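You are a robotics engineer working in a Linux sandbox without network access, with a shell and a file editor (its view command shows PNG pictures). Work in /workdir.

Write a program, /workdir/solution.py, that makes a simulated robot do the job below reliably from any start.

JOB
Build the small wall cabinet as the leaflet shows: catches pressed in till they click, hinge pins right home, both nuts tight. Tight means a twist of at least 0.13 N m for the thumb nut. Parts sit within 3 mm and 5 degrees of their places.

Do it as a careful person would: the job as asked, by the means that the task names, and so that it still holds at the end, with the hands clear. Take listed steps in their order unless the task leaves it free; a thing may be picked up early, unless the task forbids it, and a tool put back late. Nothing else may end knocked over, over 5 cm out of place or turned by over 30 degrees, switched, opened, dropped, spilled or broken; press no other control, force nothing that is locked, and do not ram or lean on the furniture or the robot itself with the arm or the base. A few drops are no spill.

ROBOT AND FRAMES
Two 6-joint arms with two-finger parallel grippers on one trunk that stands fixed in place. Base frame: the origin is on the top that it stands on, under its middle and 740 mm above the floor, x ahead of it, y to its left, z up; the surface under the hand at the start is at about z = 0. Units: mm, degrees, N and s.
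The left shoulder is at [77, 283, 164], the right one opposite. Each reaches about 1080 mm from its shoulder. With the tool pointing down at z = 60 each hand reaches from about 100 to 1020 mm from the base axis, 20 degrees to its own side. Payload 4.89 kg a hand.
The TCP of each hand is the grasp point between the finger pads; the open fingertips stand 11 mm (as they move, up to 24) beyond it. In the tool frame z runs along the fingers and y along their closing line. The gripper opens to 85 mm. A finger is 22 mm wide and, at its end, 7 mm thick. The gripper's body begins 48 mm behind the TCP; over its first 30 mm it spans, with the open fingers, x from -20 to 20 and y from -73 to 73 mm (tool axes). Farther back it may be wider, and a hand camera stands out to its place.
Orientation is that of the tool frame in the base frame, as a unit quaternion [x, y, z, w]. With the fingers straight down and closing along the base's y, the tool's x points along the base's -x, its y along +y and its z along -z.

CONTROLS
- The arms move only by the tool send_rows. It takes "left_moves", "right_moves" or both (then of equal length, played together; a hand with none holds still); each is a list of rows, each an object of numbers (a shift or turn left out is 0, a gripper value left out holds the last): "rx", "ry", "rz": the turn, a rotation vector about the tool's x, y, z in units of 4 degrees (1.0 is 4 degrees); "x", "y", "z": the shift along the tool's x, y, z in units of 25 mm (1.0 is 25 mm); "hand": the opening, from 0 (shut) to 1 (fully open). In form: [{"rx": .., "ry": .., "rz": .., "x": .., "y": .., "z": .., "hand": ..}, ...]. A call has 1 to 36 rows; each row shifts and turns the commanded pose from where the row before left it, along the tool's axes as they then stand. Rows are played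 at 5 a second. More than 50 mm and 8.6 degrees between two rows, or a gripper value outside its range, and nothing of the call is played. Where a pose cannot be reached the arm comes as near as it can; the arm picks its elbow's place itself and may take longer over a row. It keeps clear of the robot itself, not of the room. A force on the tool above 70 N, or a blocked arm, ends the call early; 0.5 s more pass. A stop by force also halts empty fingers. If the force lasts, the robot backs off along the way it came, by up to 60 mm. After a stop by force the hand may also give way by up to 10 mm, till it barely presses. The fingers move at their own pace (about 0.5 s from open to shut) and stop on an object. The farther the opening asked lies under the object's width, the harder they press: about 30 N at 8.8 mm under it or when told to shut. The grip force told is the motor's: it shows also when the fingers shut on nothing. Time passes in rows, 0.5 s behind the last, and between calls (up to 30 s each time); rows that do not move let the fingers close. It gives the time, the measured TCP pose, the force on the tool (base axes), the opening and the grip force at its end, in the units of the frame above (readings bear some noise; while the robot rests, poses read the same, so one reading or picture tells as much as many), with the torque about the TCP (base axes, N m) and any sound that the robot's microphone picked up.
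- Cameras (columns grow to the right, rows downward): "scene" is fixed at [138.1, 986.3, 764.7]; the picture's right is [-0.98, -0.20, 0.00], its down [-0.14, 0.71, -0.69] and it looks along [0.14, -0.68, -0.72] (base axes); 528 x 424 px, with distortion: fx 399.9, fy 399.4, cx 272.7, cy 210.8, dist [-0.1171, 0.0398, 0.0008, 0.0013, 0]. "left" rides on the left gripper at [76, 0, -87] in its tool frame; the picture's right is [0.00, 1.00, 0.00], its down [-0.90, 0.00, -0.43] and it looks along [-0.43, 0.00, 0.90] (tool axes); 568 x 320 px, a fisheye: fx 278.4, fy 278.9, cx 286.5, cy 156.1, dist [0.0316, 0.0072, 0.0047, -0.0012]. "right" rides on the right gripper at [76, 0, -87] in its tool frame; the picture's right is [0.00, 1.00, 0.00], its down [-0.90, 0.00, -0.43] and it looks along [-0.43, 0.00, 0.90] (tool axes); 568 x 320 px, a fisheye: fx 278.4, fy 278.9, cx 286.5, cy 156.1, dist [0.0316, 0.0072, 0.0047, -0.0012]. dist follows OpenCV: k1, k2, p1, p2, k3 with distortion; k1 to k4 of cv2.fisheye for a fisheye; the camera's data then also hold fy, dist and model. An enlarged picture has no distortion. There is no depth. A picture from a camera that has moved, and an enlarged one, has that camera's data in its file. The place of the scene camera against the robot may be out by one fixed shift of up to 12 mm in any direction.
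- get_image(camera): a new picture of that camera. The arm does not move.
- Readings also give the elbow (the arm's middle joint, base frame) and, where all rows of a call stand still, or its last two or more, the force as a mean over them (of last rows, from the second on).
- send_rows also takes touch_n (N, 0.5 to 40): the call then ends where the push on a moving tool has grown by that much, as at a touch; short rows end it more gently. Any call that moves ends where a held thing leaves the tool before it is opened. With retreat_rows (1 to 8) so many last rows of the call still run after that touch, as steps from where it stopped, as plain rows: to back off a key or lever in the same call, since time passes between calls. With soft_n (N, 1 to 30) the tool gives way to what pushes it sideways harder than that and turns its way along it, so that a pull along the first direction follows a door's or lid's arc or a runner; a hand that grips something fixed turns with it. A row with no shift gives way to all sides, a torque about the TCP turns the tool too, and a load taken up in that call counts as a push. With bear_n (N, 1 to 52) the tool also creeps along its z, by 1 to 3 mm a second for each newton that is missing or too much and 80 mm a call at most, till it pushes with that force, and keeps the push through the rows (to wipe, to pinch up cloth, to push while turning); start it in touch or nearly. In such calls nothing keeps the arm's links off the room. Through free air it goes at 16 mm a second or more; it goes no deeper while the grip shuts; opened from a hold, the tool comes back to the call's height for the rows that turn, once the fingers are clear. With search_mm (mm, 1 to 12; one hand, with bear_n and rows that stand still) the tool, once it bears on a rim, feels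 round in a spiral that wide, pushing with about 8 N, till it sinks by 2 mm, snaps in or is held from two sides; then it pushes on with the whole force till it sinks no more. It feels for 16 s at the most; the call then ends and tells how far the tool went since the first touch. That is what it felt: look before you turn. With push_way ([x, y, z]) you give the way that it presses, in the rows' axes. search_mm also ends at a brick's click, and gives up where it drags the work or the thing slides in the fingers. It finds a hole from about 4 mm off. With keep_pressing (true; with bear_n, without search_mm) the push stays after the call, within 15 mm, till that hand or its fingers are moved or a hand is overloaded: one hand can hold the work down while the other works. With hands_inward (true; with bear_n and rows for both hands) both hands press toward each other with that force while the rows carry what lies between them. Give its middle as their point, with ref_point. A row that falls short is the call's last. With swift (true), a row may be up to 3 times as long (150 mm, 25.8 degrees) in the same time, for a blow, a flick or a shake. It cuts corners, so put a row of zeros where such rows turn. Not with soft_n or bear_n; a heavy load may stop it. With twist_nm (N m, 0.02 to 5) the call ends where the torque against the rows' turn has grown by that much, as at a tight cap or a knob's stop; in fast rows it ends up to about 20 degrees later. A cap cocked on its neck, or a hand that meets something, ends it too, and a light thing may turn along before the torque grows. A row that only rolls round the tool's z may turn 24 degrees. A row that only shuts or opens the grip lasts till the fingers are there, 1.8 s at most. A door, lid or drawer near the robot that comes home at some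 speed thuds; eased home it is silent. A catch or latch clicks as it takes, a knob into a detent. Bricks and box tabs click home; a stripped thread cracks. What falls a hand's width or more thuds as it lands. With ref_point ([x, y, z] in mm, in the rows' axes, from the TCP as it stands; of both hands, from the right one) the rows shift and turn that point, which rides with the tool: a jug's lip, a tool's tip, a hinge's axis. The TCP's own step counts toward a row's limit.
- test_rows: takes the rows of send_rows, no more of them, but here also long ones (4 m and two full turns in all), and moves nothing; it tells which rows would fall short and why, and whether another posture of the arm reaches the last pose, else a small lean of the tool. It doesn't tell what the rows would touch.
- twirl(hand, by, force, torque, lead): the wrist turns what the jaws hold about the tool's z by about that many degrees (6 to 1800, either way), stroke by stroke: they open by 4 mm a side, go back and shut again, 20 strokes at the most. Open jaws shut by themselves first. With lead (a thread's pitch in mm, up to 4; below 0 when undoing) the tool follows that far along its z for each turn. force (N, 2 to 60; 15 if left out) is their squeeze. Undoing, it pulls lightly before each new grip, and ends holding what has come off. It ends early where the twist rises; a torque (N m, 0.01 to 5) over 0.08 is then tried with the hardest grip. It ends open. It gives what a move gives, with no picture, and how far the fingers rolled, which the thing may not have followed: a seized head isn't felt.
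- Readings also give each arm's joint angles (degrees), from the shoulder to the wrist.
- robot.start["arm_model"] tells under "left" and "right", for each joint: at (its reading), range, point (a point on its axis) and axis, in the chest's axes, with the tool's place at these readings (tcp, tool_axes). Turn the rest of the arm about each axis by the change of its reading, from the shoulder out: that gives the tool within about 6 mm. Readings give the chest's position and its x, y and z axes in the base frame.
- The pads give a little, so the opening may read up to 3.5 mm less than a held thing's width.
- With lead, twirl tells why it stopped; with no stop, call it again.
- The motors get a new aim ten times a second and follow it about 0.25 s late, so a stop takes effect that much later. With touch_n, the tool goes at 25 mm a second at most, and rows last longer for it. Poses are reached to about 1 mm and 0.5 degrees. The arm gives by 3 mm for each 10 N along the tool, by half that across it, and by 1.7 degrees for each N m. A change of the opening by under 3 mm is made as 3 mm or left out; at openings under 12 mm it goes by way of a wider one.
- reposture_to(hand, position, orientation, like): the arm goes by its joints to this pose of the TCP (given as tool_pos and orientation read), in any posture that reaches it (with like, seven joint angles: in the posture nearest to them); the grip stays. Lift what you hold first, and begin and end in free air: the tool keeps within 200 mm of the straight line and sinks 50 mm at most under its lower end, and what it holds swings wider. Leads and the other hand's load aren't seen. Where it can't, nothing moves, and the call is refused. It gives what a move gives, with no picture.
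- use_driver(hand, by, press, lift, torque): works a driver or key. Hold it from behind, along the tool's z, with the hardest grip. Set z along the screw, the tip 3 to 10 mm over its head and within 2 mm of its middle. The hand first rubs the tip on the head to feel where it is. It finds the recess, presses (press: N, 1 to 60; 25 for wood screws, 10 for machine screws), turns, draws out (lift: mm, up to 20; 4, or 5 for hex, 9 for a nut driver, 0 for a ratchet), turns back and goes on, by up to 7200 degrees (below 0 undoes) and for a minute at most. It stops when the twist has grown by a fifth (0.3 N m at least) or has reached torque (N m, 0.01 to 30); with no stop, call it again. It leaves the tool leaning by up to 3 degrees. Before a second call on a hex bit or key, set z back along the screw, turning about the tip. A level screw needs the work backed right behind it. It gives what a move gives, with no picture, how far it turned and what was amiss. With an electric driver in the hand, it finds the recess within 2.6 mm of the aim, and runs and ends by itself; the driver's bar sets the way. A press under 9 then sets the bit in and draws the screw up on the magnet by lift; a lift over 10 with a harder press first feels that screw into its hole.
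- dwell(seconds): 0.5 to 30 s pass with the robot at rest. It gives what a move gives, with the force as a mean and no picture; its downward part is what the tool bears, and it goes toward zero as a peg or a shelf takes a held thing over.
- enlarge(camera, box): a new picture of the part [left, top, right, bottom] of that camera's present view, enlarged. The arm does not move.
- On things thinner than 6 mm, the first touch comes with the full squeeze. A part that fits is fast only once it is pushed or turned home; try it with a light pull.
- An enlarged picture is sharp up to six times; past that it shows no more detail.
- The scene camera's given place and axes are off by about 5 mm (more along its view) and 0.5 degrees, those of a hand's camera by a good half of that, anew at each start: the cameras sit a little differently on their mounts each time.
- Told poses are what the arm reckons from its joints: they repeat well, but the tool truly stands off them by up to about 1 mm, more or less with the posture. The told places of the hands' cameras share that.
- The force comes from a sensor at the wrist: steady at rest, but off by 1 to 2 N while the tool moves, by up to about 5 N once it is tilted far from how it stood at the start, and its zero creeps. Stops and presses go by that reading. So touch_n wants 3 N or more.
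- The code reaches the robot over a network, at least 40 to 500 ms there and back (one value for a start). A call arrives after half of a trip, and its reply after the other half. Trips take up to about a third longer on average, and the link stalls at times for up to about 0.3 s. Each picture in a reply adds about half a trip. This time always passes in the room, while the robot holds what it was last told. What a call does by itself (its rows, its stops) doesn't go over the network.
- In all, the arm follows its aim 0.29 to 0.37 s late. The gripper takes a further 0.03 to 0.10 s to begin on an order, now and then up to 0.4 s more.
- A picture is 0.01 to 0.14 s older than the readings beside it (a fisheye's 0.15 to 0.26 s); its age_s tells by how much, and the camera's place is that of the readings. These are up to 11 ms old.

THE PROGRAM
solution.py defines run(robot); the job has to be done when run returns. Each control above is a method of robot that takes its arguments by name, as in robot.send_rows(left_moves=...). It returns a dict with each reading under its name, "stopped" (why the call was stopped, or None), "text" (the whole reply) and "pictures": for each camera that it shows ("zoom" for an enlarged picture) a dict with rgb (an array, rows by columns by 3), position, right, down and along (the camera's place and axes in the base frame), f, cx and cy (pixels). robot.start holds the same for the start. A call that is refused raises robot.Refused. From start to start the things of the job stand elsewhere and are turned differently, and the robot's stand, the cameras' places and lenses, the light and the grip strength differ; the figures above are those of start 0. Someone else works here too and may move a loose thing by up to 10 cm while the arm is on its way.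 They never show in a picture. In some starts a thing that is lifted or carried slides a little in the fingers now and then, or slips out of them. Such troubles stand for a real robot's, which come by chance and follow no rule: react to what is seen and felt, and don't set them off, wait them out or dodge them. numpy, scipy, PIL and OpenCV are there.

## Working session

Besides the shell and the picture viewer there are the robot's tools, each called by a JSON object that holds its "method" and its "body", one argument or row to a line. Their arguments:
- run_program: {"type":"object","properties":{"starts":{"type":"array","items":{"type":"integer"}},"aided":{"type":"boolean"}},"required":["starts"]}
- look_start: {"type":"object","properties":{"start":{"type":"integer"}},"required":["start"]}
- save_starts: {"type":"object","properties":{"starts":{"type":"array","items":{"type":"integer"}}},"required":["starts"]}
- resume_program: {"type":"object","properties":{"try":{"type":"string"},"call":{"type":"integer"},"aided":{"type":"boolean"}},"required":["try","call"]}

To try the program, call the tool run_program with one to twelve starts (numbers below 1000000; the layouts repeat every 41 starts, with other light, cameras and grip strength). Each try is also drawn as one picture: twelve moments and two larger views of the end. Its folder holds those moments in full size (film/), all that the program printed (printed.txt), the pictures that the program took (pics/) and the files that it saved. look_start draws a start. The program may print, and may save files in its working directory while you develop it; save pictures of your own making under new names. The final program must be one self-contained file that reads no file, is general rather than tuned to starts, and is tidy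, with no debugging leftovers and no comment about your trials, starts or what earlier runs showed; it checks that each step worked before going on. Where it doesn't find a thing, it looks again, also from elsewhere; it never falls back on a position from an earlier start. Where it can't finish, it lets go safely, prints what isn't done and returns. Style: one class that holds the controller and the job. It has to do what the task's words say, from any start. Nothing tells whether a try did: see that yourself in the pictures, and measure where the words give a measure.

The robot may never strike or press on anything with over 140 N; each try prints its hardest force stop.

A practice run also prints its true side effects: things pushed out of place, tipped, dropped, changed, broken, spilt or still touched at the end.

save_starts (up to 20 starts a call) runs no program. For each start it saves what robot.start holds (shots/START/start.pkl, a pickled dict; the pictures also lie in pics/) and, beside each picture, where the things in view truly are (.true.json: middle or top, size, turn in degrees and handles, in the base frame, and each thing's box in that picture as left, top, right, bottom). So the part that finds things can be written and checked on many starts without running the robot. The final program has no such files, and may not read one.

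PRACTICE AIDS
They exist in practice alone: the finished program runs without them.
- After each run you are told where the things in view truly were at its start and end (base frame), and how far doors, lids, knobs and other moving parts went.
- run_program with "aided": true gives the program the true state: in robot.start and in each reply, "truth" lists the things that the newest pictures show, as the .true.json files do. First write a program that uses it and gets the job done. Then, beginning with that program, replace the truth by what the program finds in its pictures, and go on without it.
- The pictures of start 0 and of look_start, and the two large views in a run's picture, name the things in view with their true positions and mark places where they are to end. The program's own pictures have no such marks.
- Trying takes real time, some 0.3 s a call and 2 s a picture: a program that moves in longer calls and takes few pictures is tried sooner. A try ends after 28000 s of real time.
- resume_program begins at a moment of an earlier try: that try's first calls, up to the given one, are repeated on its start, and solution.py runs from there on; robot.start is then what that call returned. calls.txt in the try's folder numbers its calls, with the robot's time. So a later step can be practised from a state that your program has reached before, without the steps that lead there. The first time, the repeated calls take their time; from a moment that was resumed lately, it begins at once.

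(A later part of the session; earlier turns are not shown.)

View /workdir/view/a.png

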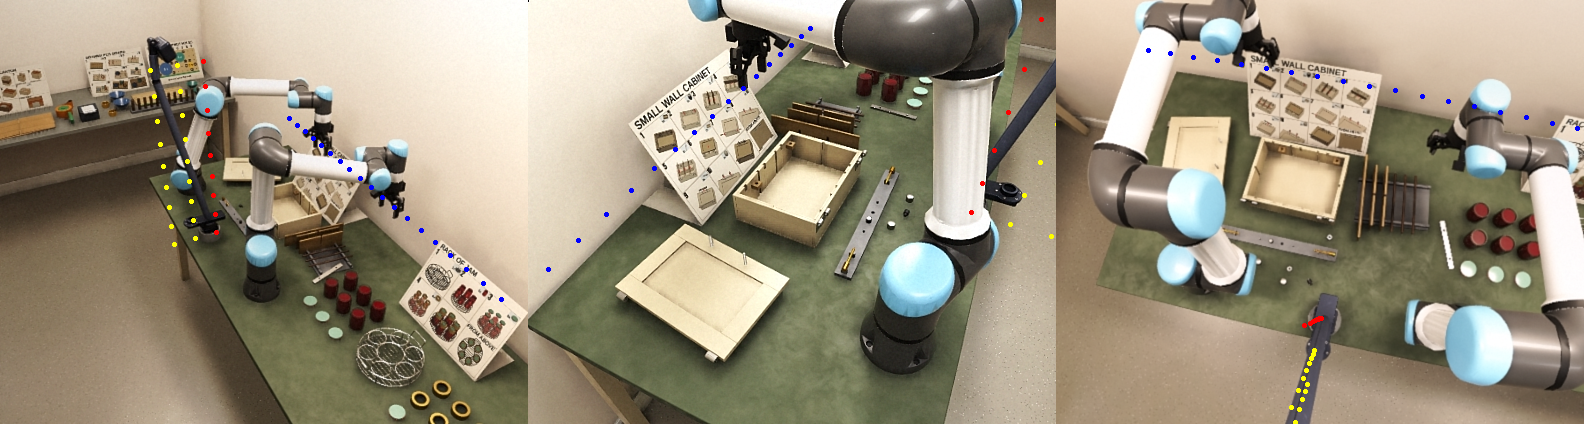

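```bash
cd /workdir && ls && cat build.sh && cat src/10_head.py
```

```text
ba.py
build.sh
dev.py
dev0.py
exp.py
mont.py
pics
runs
shots
solution.py
src
start0
t.py
tools.py
view
x_cam.pkl
x_tool.pkl
#!/bin/bash
cd /workdir
if [ -n "$1" ]; then cat src/[1-8]*.py dev.py $1 > solution.py; else cat src/*.py > solution.py; fi
cat src/[1-8]*.py > core.py
python3 -c "import ast;ast.parse(open('solution.py').read())"
"""Builds the small wall cabinet with two arms and their hand cameras.

Lengths are in mm, angles in degrees. Poses are 4 x 4 matrices in the base frame.
"""
import cv2
import numpy as np
from scipy.ndimage import gaussian_filter1d
from scipy.spatial.transform import Rotation

HANDS = ("left", "right")
SIDE = {"left": 1, "right": -1}
OTHER = {"left": "right", "right": "left"}
UP = np.array([0.0, 0.0, 1.0])

# The cabinet in its own frame: x along its length, hinges towards -y, z from the table.
RIM, FLOOR = 85.0, 6.0
GROOVES = (-46.0, 46.0)
NOTCHES = (-108.0, -13.0, 79.0)
NOTCH_FLOOR = 70.0
BLOCKS = ((113.0, 88.0), (-75.0, 88.0))
BLOCK_TOP = 71.5
HINGE_Y, HINGE_Z = -117.0, 85.5
# The door in its own frame: the cabinet's axes, z from its underside.
DOOR_THICK, STUD_TOP = 12.0, 48.0
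STUDS = ((-48.0, 90.0), (48.0, 90.0))


def shift(x=0.0, y=0.0, z=0.0):
    T = np.eye(4)
    T[:3, 3] = x, y, z
    return T


def spin(vector):
    """The turn by a rotation vector in degrees."""
    T = np.eye(4)
    T[:3, :3] = Rotation.from_rotvec(vector, degrees=True).as_matrix()
    return T


def frame(point, yaw=0.0):
    return shift(*point) @ spin(UP * yaw)


def inv(T):
    out = np.eye(4)
    out[:3, :3] = T[:3, :3].T
    out[:3, 3] = -T[:3, :3].T @ T[:3, 3]
    return out


def at(T, points):
    return np.asarray(points, float) @ T[:3, :3].T + T[:3, 3]


def yaw_of(T):
    return np.degrees(np.arctan2(T[1, 0], T[0, 0]))


def turn_between(A, B):
    """The rotation vector from A to B, in A's axes."""
    return Rotation.from_matrix(A[:3, :3].T @ B[:3, :3]).as_rotvec(degrees=True)


def wrap(angle):
    return (angle + 180.0) % 360.0 - 180.0


def norm(v):
    return np.linalg.norm(v, axis=-1)


def unit(v):
    return v / np.maximum(norm(v), 1e-9)[..., None]


def beads(a, b, radius, count):
    """Balls (x, y, z, radius) in a row."""
    return np.c_[np.linspace(a, b, count), np.full(count, float(radius))]


def fingertip(width):
    """How far the fingertips stand beyond the TCP at an opening."""
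    return np.sqrt(57.06 ** 2 - (width / 2 - 5.0) ** 2) - 32.85


DOWN = spin((0, 180, 0))
MOUNT = shift(76, 0, -87) @ spin((0, -25.5, 0)) @ spin((0, 0, 90))
MAST = beads((-15, 0, 20), (-15, 0, 700), 40, 18)
WALL_X = 830.0
```

```bash
cd /workdir && cat src/20_motion.py && cat src/30_vision.py && cat dev.py
```

```text
class CabinetBuilder:
    """The controller of both arms, and the job."""

    def __init__(self, robot):
        self.robot = robot
        self.state = robot.start
        self.mount = {hand: MOUNT for hand in HANDS}
        self.opening = {hand: 85.0 for hand in HANDS}
        self.load = {hand: np.zeros((0, 4)) for hand in HANDS}
        self.solids = {}
        self.cabinet = None
        self.door = None
        self.door_on = False
        self.survey_pictures = []
        self.calibrated = set()
        pictures, model = robot.start["pictures"], robot.start["arm_model"]
        self.lens = {hand: pictures[hand] for hand in HANDS}
        told = [np.array(model[hand]["tool_axes"]).T @ MOUNT[:3, :3] for hand in HANDS]
        seen = [self.camera_axes(pictures[hand]) for hand in HANDS]
        self.axes_fix = Rotation.from_matrix([a @ b.T for a, b in zip(told, seen)]).mean().as_matrix()

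    # ------------------------------------------------------------------ readings

    def call(self, name, **arguments):
        reply = getattr(self.robot, name)(**arguments)
        if "clock" in reply:
            self.state = reply
        return reply

    def pose(self, hand):
        T = shift(*self.state[hand + "_tool_pos"])
        T[:3, :3] = Rotation.from_quat(self.state[hand + "_orientation"]).as_matrix()
        return T

    def width(self, hand):
        return self.state[hand + "_gripper_width"]

    def force(self, hand):
        return np.array(self.state[hand + "_contact_force"])

    def torque(self, hand):
        return np.array(self.state[hand + "_ft_torque"])

    # ------------------------------------------------------------------ reach and clearance

    @staticmethod
    def joints(hand, T):
        """The joint angles and the links (as balls) of an arm with its tool at T; None out of reach."""
        mirror = np.array([1.0, SIDE[hand], 1.0])
        tool_x, tool_z = T[:3, 0] * mirror, T[:3, 2] * mirror
        base = np.array([60.0, 420.0, 164.0])
        wrist3 = T[:3, 3] * mirror - 241.8 * tool_z
        out = wrist3 - base
        radius = np.hypot(out[0], out[1])
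        if radius < 140:
            return None
        heading = np.arctan2(out[1], out[0]) + np.arcsin(134 / radius)
        ahead = np.array([np.cos(heading), np.sin(heading), 0.0])
        inward = np.array([ahead[1], -ahead[0], 0.0])
        in_plane = np.hypot(tool_z @ ahead, tool_z[2])
        axis = (tool_z @ ahead * UP - tool_z[2] * ahead) / max(in_plane, 1e-6)
        wrist2 = wrist3 - 100 * axis
        far, high = (wrist2 - base) @ ahead, wrist2[2] - base[2]
        cosine = (far ** 2 + high ** 2 - 425 ** 2 - 392 ** 2) / (2 * 425 * 392)
        if abs(cosine) > 1:
            return None
        bend = np.arccos(cosine)
        lean = np.arctan2(far, high) - np.arctan2(392 * np.sin(bend), 425 + 392 * cosine)
        q = np.degrees([-heading, lean, bend, lean + bend - np.arctan2(axis @ ahead, axis[2]) + np.pi / 2,
                        np.arctan2(in_plane, tool_z @ inward),
                        np.arctan2(tool_x @ np.cross(tool_z, axis), -tool_x @ axis)])
        q[3] = (q[3] + 76) % 360 - 76
        if (q < (-168, -93, 8, -63, 12, -173)).any() or (q > (168, 110, 162.5, 270, 168, 173)).any():
            return None
        elbow = base + 425 * (np.sin(lean) * ahead + np.cos(lean) * UP)
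        wrist1 = wrist2 - 127 * inward
        inner = np.vstack([beads(base - 150 * UP, base, 62, 5), beads(base + 35 * inward, base + 138 * inward, 60, 4),
                           beads(base + 138 * inward + (elbow - base) * 0.15, elbow + 138 * inward, 50, 10)])
        middle = np.vstack([beads(elbow + 138 * inward, elbow, 60, 3), beads(elbow, wrist1, 42, 9)])
        outer = np.vstack([beads(wrist1, wrist2, 42, 4), beads(wrist2, wrist3, 42, 3),
                           beads(wrist3 - 15 * tool_z, wrist3 + 100 * tool_z, 40, 4)])
        for balls in (inner, middle, outer):
            balls[:, :3] *= mirror
        return q, inner, middle, outer

    @staticmethod
    def gripper_balls(width):
        """The gripper and its camera in the tool frame."""
        tip, half = fingertip(width), width / 2
        balls = [[0, 0, -72, 26], [0, 0, -100, 37], [0, 0, -128, 38], [55, 0, -120, 20],
                 [81, 10, -98, 19], [81, -10, -98, 19]]
        for s in (1, -1):
            balls += [[x, s * (half + 3.3), tip - z, 3.4] for x in (-7.6, 0, 7.6) for z in (3.4, 10, 17)]
            balls += [[x, s * (half + 6), tip - 25, 7.5] for x in (-4, 4)]
            balls += [[x, s * (half + 12), tip - 40, 11] for x in (-4, 4)]
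            balls += [[0, s * (half + 19), tip - 54, 14], [0, s * (0.5 * half + 36), -47, 14],
                      [0, s * (0.25 * half + 48), -65, 14], [0, s * 34, -75, 20]]
        return np.array(balls, float)

    def hand_balls(self, hand, T, width=None, load=None):
        balls = np.vstack([self.gripper_balls(self.width(hand) if width is None else width),
                           self.load[hand] if load is None else load])
        return np.c_[at(T, balls[:, :3]), balls[:, 3]]

    @staticmethod
    def gap(a, b):
        return (norm(a[:, None, :3] - b[None, :, :3]) - a[:, None, 3] - b[None, :, 3]).min()

    def robot_gap(self, hand, T, width=None, load=None, other=None):
        """The least distance of the hand at T from the robot itself, the other hand being at `other`."""
        arm = self.joints(hand, T)
        if arm is None:
            return -np.inf
        moving = np.vstack([arm[3], self.hand_balls(hand, T, width, load)])
        least = self.gap(moving, arm[1])
        moving = np.vstack([moving, arm[2], arm[1][-8:]])
        least = min(least, self.gap(moving, MAST))
        other = self.pose(OTHER[hand]) if other is None else other
        rest = self.joints(OTHER[hand], other)
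        if rest is not None:
            least = min(least, self.gap(moving, np.vstack([*rest[1:], self.hand_balls(OTHER[hand], other)])))
        return least

    def room_gap(self, hand, T, width=None, load=None, ignore=()):
        """The least distance of the hand at T, its wrist and its load from the known things on the table."""
        arm = self.joints(hand, T)
        if arm is None:
            return -np.inf
        balls = np.vstack([arm[3], arm[2], self.hand_balls(hand, T, width, load)])
        least = (WALL_X - balls[:, 0] - balls[:, 3]).min()
        if "table" not in ignore:
            least = min(least, (balls[:, 2] - balls[:, 3]).min())
        for name, boxes in self.solids.items():
            if name not in ignore:
                for centre, half in boxes:
                    outside = np.abs((balls[:, :3] - centre[:3, 3]) @ centre[:3, :3]) - half
                    distance = norm(np.maximum(outside, 0)) + np.minimum(outside.max(1), 0)
                    least = min(least, (distance - balls[:, 3]).min())
        return least

    # ------------------------------------------------------------------ motion

    @staticmethod
    def rows_along(poses, step=48.0, turn=8.4):
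        rows = []
        for A, B in zip(poses, poses[1:]):
            way, rotation = B[:3, 3] - A[:3, 3], turn_between(A, B)
            count = int(max(norm(way) / step, norm(rotation) / turn)) + 1
            for i in range(count):
                axes = (A @ spin(rotation * i / count))[:3, :3]
                values = np.r_[axes.T @ way / 25, rotation / 4] / count
                rows.append(dict(zip(("x", "y", "z", "rx", "ry", "rz"), values.tolist())))
        return rows

    def send(self, hand, rows, **options):
        """Plays rows, and gives the last reply."""
        for first in range(0, len(rows), 36):
            reply = self.call("send_rows", **{hand + "_moves": rows[first:first + 36]}, **options)
            if reply["stopped"] or "out of reach" in reply["text"]:
                break
        return reply

    def move(self, hand, *poses, step=48.0, turn=8.4, rest=0, opening=None, **options):
        """Goes through the poses in straight lines and stands still for `rest` rows."""
        rows = self.rows_along([self.pose(hand), *poses], step, turn) + [{} for _ in range(rest)]
        if opening is not None:
            self.opening[hand] = opening
            rows[0]["hand"] = opening / 85
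        return self.send(hand, rows, **options)

    def slide(self, hand, way, **options):
        """Shifts the tool by a vector in the base frame."""
        return self.move(hand, shift(*way) @ self.pose(hand), **options)

    def grip(self, hand, opening):
        self.opening[hand] = opening
        return self.send(hand, [{"hand": opening / 85}])

    @staticmethod
    def arcs(hand, A, B):
        """The ways from A to B round the arm's base, for each way of turning the wrist."""
        base = np.array([60.0, 420.0 * SIDE[hand]])

        def coordinates(T):
            out = T[:2, 3] - base
            axis = np.cross(-UP, T[:3, 2])
            tilt = unit(axis) * np.degrees(np.arctan2(norm(axis), -T[2, 2]))
            return np.r_[np.arctan2(out[1], out[0]), norm(out), T[2, 3], yaw_of(spin(-tilt) @ T @ DOWN), tilt]

        a, b = coordinates(A), coordinates(B)
        short = wrap(b[3] - a[3])
        for roll in (short, short - np.copysign(360, short)):
            change = b - a
            change[3] = roll
            length = np.hypot(change[0] * max(a[1], b[1]), norm(change[1:3]))
            count = int(max(length / 46, np.hypot(roll, norm(change[4:])) / 8.2)) + 1
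            steps = [a + change * i / count for i in range(1, count + 1)]
            yield [shift(*base + c[1] * np.array([np.cos(c[0]), np.sin(c[0])]), c[2]) @ spin(c[4:])
                   @ spin(UP * c[3]) @ DOWN for c in steps]

    def way_is_clear(self, hand, poses, width, margin):
        last = self.joints(hand, self.pose(hand))
        for T in poses:
            arm = self.joints(hand, T)
            if arm is None or (last is not None and np.abs(arm[0] - last[0]).max() > 90):
                return False
            last = arm
        return all(self.robot_gap(hand, T, width) > 0 and self.room_gap(hand, T, width) > margin for T in poses)

    def ways(self, hand, goal, width):
        """Ways to the goal that are clear of what is known: up, round the base and down. Low ones first."""
        start = self.pose(hand)
        base = np.array([60.0, 420.0 * SIDE[hand]])
        for rise in (0, 40, 90, 160, 240):
            height = max(start[2, 3], goal[2, 3]) + rise
            A, B = shift(z=height - start[2, 3]) @ start, shift(z=height - goal[2, 3]) @ goal
            easy = [shift(*unit(T[:2, 3] - base) * (np.clip(norm(T[:2, 3] - base), 430, 700) - norm(T[:2, 3] - base)))
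                    @ T for T in (A, B)]
            for stops in ([A, B], [A, *easy, B]):
                legs = [list(self.arcs(hand, P, Q)) for P, Q in zip(stops, stops[1:])]
                for choice in (0, 1):
                    across = [T for i, leg in enumerate(legs) for T in leg[choice if i == len(legs) // 2 else 0]]
                    if self.way_is_clear(hand, across, width, 12.0):
                        yield [T for T, wanted in ((A, height > start[2, 3] + 1),) if wanted] + across \
                            + [T for T, wanted in ((goal, height > goal[2, 3] + 1),) if wanted]

    def travel(self, hand, goal, opening=None, rest=3, step=48.0, turn=8.4):
        """Takes the hand through free air to a pose. False if no way was found or it was stopped."""
        width = self.width(hand) if opening is None else max(opening, self.width(hand))
        for tried, way in enumerate(self.ways(hand, goal, width)):
            if tried > 5:
                break
            outline = self.rows_along([self.pose(hand), *way[len(way) // 36::len(way) // 36 + 1], goal], 2000, 170)
            if "every row is in reach" not in self.call("test_rows", **{hand + "_moves": outline[:36]})["text"]:
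                continue
            reply = self.move(hand, *way, step=step, turn=turn, rest=rest, opening=opening)
            if reply["stopped"]:
                return False
            if norm(self.pose(hand)[:3, 3] - goal[:3, 3]) < 8:
                return True
            break
        return False

    def parked(self, hand, heading=75.0):
        """A pose out of the other hand's way, the arm pointing `heading` degrees to its own side."""
        side = SIDE[hand]
        return frame((60, 420 * side, 340), heading * side) @ shift(450, -134 * side, 0) @ DOWN

    def park(self, hand, heading=75.0):
        goal = self.parked(hand, heading)
        return norm(self.pose(hand)[:3, 3] - goal[:3, 3]) < 20 or self.travel(hand, goal, rest=0)

    # ------------------------------------------------------------------ pictures

    @staticmethod
    def camera_axes(picture):
        return Rotation.from_matrix(np.array([picture["right"], picture["down"], picture["along"]]).T).as_matrix()

    def shoot(self, hand, points):
        """An enlarged picture from a hand at rest that just holds these points."""
        seen = at(inv(self.pose(hand) @ self.mount[hand]), points)
        seen = seen[:, :2] / np.maximum(seen[:, 2:], 0.4 * norm(seen)[:, None])
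        low, high = seen.min(0), seen.max(0)
        middle, half = (low + high) / 2, max((high - low).max() / 2, 0.17)
        ends = np.array([middle - (half, 0), middle + (half, 0)])
        lens = self.lens[hand]
        angle = np.arctan(norm(ends))
        angle = angle * (1 + np.polyval(np.r_[lens["dist"][::-1], 0], angle ** 2))
        pixels = (lens["cx"], lens["cy"]) + lens["f"] * angle[:, None] * unit(ends)
        rows, columns = lens["rgb"].shape[:2]
        row = int(np.clip(pixels[:, 1].mean(), 4, rows - 4))
        box = [int(np.clip(pixels[0, 0], 0, columns - 60)), row - 4, int(np.clip(pixels[1, 0], 60, columns)), row + 4]
        picture = self.call("enlarge", camera=hand, box=box)["pictures"]["zoom"]
        tool = self.pose(hand)
        tool[:3, :3] = self.axes_fix @ self.camera_axes(picture) @ MOUNT[:3, :3].T
        return {"rgb": picture["rgb"].astype(np.float32), "f": picture["f"], "hand": hand, "tool": tool,
                "centre": np.array([picture["cx"], picture["cy"]]), "width": self.width(hand)}

    @staticmethod
    def ring(centre, radius, count=16):
        angles = np.linspace(0, 2 * np.pi, count, endpoint=False)
        return np.asarray(centre, float) + radius * np.c_[np.cos(angles), np.sin(angles), np.zeros(count)]


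import pickle, time
from PIL import Image
np.set_printoptions(precision=2, suppress=True, linewidth=170)
def log(*a):
    with open('log.txt','a') as f: print(*a,file=f)
def brief(r):
    known=('clock','left_','right_','chest','left joints','right joints')
    return ' / '.join(l for l in r['text'].split('\n') if not l.startswith(known))
class Dev(CabinetBuilder):
    def __init__(s,robot):
        s.truth=robot.start.get('truth') or []; s.ncall=0; s.tag=''; s.known={}
        s.note_truth(s.truth)
        super().__init__(robot)
    def note_truth(s,ts):
        for t in ts: s.known[(t['name'],tuple(t['centre']))]=t
    def call(s,name,**k):
        r=super().call(name,**k); s.ncall+=1
        if r.get('truth'): s.truth=r['truth']; s.note_truth(s.truth)
        b=brief(r)
        if name in('send_rows','twirl','reposture_to','dwell') and (b or set(k)-{'left_moves','right_moves'}):
            h=k.get('hand') or ('left' if 'left_moves' in k else 'right')
            log('  #%d %.0fs'%(s.ncall,r['clock']),name,h[0],{a:(np.round(v,2).tolist() if not isinstance(v,str) else v) for a,v in k.items() if 'moves' not in a},r[h+'_tool_pos'],'F',r[h+'_contact_force'],'T',r[h+'_ft_torque'],'w',r[h+'_gripper_width'],'|',b.replace('the commanded pose now lies on the row\'s line, as far along as the tool got','').replace('the force on the tool changed by as much as was asked','touch'))
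        if name=='test_rows' and b!='every row is in reach': log('  #%d test'%s.ncall,b[:250])
        return r
    def shoot(s,hand,points):
        p=super().shoot(hand,points)
        q=dict(p,rgb=None,mount=s.mount[hand],truth=s.truth,tag=s.tag,call=s.ncall,cabinet=s.cabinet,door=s.door); p['call']=s.ncall
        pickle.dump(q,open('p%03d.pkl'%s.ncall,'wb'))
        return p
    def things(s,name): return [t for t in s.known.values() if t['name']==name]
    def say(s,h,tag=''):
        r=s.state; log(tag,'#%d %.0fs'%(s.ncall,r['clock']),r[h+'_tool_pos'],r[h+'_orientation'],'F',r[h+'_contact_force'],'T',r[h+'_ft_torque'],'w',r[h+'_gripper_width'],r[h+'_finger_force'])
```

```bash
cd /workdir && cat ba.py tools.py mont.py; ls runs shots view | head -150
```

```text
from tools import *
from scipy.optimize import least_squares
from scipy.ndimage import gaussian_filter1d
a=np.radians(25.5); M=np.array([[0,1,0],[-np.cos(a),0,-np.sin(a)],[-np.sin(a),0,np.cos(a)]])
def seg(a,b,n,sign,step=3):
    a,b=np.array(a,float),np.array(b,float);k=max(1,int(np.linalg.norm(b-a)/step));t=(b-a)/np.linalg.norm(b-a)
    P=a+(b-a)*((np.arange(k)+.5)/k)[:,None]
    return np.c_[P,np.tile(np.r_[t,n,sign],(k,1))]
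def measure(img,uv,nrm,sign,reach,tl=2):
    s=np.arange(-reach-2,reach+2.01,.5);tg=np.c_[-nrm[:,1],nrm[:,0]]
    prof=0
    for t in np.arange(-tl,tl+1):
        q=(uv[:,None]+nrm[:,None]*s[None,:,None]+tg[:,None]*t).astype('f4'); prof=prof+cv2.remap(img,q[...,0],q[...,1],cv2.INTER_LINEAR,borderMode=cv2.BORDER_REPLICATE)/(2*tl+1)
    g=gaussian_filter1d(prof,1.5,axis=1,order=1)*2
    g=np.where(sign[:,None]==0,abs(g),g*sign[:,None])
    gw=g*np.exp(-.5*(s/reach)**2)
    pk=np.zeros_like(g,bool);pk[:,4:-4]=(g[:,4:-4]>=g[:,3:-5])&(g[:,4:-4]>g[:,5:-3])
    i=np.argmax(np.where(pk,gw,-1),1).clip(1,len(s)-2);r=np.arange(len(i))
    a,b,c=g[r,i-1],g[r,i],g[r,i+1]
    return s[i]+.25*(a-c)/np.minimum(a-2*b+c,-1e-6),np.where(pk[r,i],b,0)
def finger_free(cam,tool,P,w):
    R,p=tool; e=R.T@(cam['position']-p); Q=(P-p)@R; ok=np.ones(len(P),bool)
    tip=24-(56.85-np.sqrt(57.06**2-(37.5-(85-w)/2)**2))
    for s in(1,-1):
        for lo,hi in (((-14,w/2-3,tip-45),(14,w/2+11,tip+3)),((-18,w/2-3,-70),(18,w/2+30,tip-17))):
            lo=np.array(lo,float);hi=np.array(hi,float)
            if s<0: lo[1],hi[1]=-hi[1],-lo[1]
            d=Q-e; t0=(lo-e)/d;t1=(hi-e)/d
            ok&=~((np.minimum(t0,t1).max(1)<np.maximum(t0,t1).min(1))&(np.minimum(t0,t1).max(1)<1))
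    return ok
def cabinet(g):
    H=g['H'];S=[];X,Y,xi,yi=g['X'],g['Y'],g['xi'],g['yi']
    for s in(1,-1):
        S+=[seg((s*X,-107,H),(s*X,107,H),(-s,0,0),1),seg((-90,s*Y,H),(90,s*Y,H),(0,-s,0),1)]
        S+=[seg((s*xi,-94,H),(s*xi,-6,H),(s,0,0),1),seg((s*xi,94,H),(s*xi,6,H),(s,0,0),1)]
        for a,b in((-135,-115),(-101,-52),(-40,-20),(-6,40),(52,72),(86,135)): S.append(seg((a,s*yi,H),(b,s*yi,H),(0,s,0),1))
        for c,w in((g['g1'],g['gw']),(g['g2'],g['gw']),(g['n1'],g['nw']),(g['n2'],g['nw']),(g['n3'],g['nw'])):
            for k in(1,-1): S.append(seg((c+k*w/2,s*99.5,H),(c+k*w/2,s*101.5,H),(k,0,0),1,1))
        for k in(1,-1): S.append(seg((s*139.5,g['e']+k*g['gw']/2,H),(s*141.5,g['e']+k*g['gw']/2,H),(0,k,0),1,1))
    return np.vstack(S)
def campose(d,delta,mode,E):
    pic=dict(d['pic']);h=d['cam'];Rc=axes(pic).T@M
    if mode=='cam': p=pic['position']-Rc@[76,0,-87]
    else: p=np.array(d['st'][h+'_tool_pos']);Rc=E.T@Rc
    A=(Rc@Rot.from_rotvec(np.radians(delta[3:])).as_matrix()@M.T).T
    pic.update(position=p+Rc@(np.array([76,0,-87])+delta[:3]),right=A[0],down=A[1],along=A[2])
    return pic,(Rc,p)
import numpy as np, pickle, cv2
from scipy.spatial.transform import Rotation as Rot
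from PIL import Image, ImageDraw
np.set_printoptions(precision=2, suppress=True, linewidth=160)
def Rz(d): return Rot.from_euler('z',d,degrees=True).as_matrix()
def load(f): return pickle.load(open(f+'.pkl','rb'))
def axes(pic): return np.array([pic['right'],pic['down'],pic['along']],float)
def proj(pic,P):
    c=(np.asarray(P,float)-pic['position'])@axes(pic).T
    return np.stack([pic['cx']+pic['f']*c[...,0]/c[...,2],pic['cy']+pic['f']*c[...,1]/c[...,2]],-1)
def ray(pic,uv):
    return np.array([(uv[0]-pic['cx'])/pic['f'],(uv[1]-pic['cy'])/pic['f'],1])@axes(pic)
def onz(pic,uv,z):
    d=ray(pic,uv); return pic['position']+d*(z-pic['position'][2])/d[2]
def tri(obs):
    A=np.zeros((3,3));b=np.zeros(3)
    for pic,uv in obs:
        d=ray(pic,uv);d/=np.linalg.norm(d);M=np.eye(3)-np.outer(d,d);A+=M;b+=M@pic['position']
    return np.linalg.solve(A,b)
def rect(pic,o,ex,ey,xr,yr,s=4,grid=10):
    X,Y=np.meshgrid(np.arange(xr[0],xr[1],1/s),np.arange(yr[1],yr[0],-1/s))
    uv=proj(pic,np.array(o)+X[...,None]*np.array(ex)+Y[...,None]*np.array(ey)).astype('f4')
    im=Image.fromarray(cv2.remap(pic['rgb'],uv[...,0],uv[...,1],cv2.INTER_CUBIC)); d=ImageDraw.Draw(im)
    if grid:
      for x in range(int(np.ceil(xr[0]/grid))*grid,int(xr[1]),grid):
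        for y in range(int(np.ceil(yr[0]/grid))*grid,int(yr[1]),grid):
            u,v=(x-xr[0])*s,(yr[1]-y)*s; d.line([u-2,v,u+2,v],fill=(255,0,0)); d.line([u,v-2,u,v+2],fill=(255,0,0))
        if (x//grid)%2==0 or s*grid>30:d.text(((x-xr[0])*s-8,0),str(x),fill=(0,255,255))
      for y in range(int(np.ceil(yr[0]/grid))*grid,int(yr[1]),grid): d.text((0,(yr[1]-y)*s-5),str(y),fill=(0,255,255))
    return im
def stack(ims,out,horiz=False):
    if horiz:
        M=Image.new('RGB',(sum(i.width for i in ims),max(i.height for i in ims)));x=0
        for i in ims:M.paste(i,(x,0));x+=i.width
    else:
        M=Image.new('RGB',(max(i.width for i in ims),sum(i.height for i in ims)));y=0
        for i in ims:M.paste(i,(0,y));y+=i.height
    M.save(out)
import sys
from PIL import Image, ImageDraw
def mont(files, out, cols=3, scale=1.0, labels=None):
    ims=[Image.open(f).convert('RGB') for f in files]
    ims=[i.resize((int(i.width*scale),int(i.height*scale)),Image.LANCZOS) for i in ims]
    w=max(i.width for i in ims);h=max(i.height for i in ims)
    rows=(len(ims)+cols-1)//cols
    M=Image.new('RGB',(w*cols,h*rows))
    for k,i in enumerate(ims):
        d=ImageDraw.Draw(i); d.text((3,3),(labels[k] if labels else files[k][-28:]),fill=(255,255,0))
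        M.paste(i,((k%cols)*w,(k//cols)*h))
    M.save(out)
if __name__=='__main__':
    mont(sys.argv[4:],sys.argv[1],int(sys.argv[2]),float(sys.argv[3]))
runs:
002_start1
004_start9
005_start9
006_start9
007_start9
008_start9
009_start12
009_start13
009_start20
009_start9
010_start9
011_start9

shots:
0
1
10
11
12
13
14
15
16
17
18
19
2
20
21
22
23
24
25
26
27
28
29
3
4
5
6
7
8
9

view:
1.png
2.png
3.png
4.png
a.png
b.png
```

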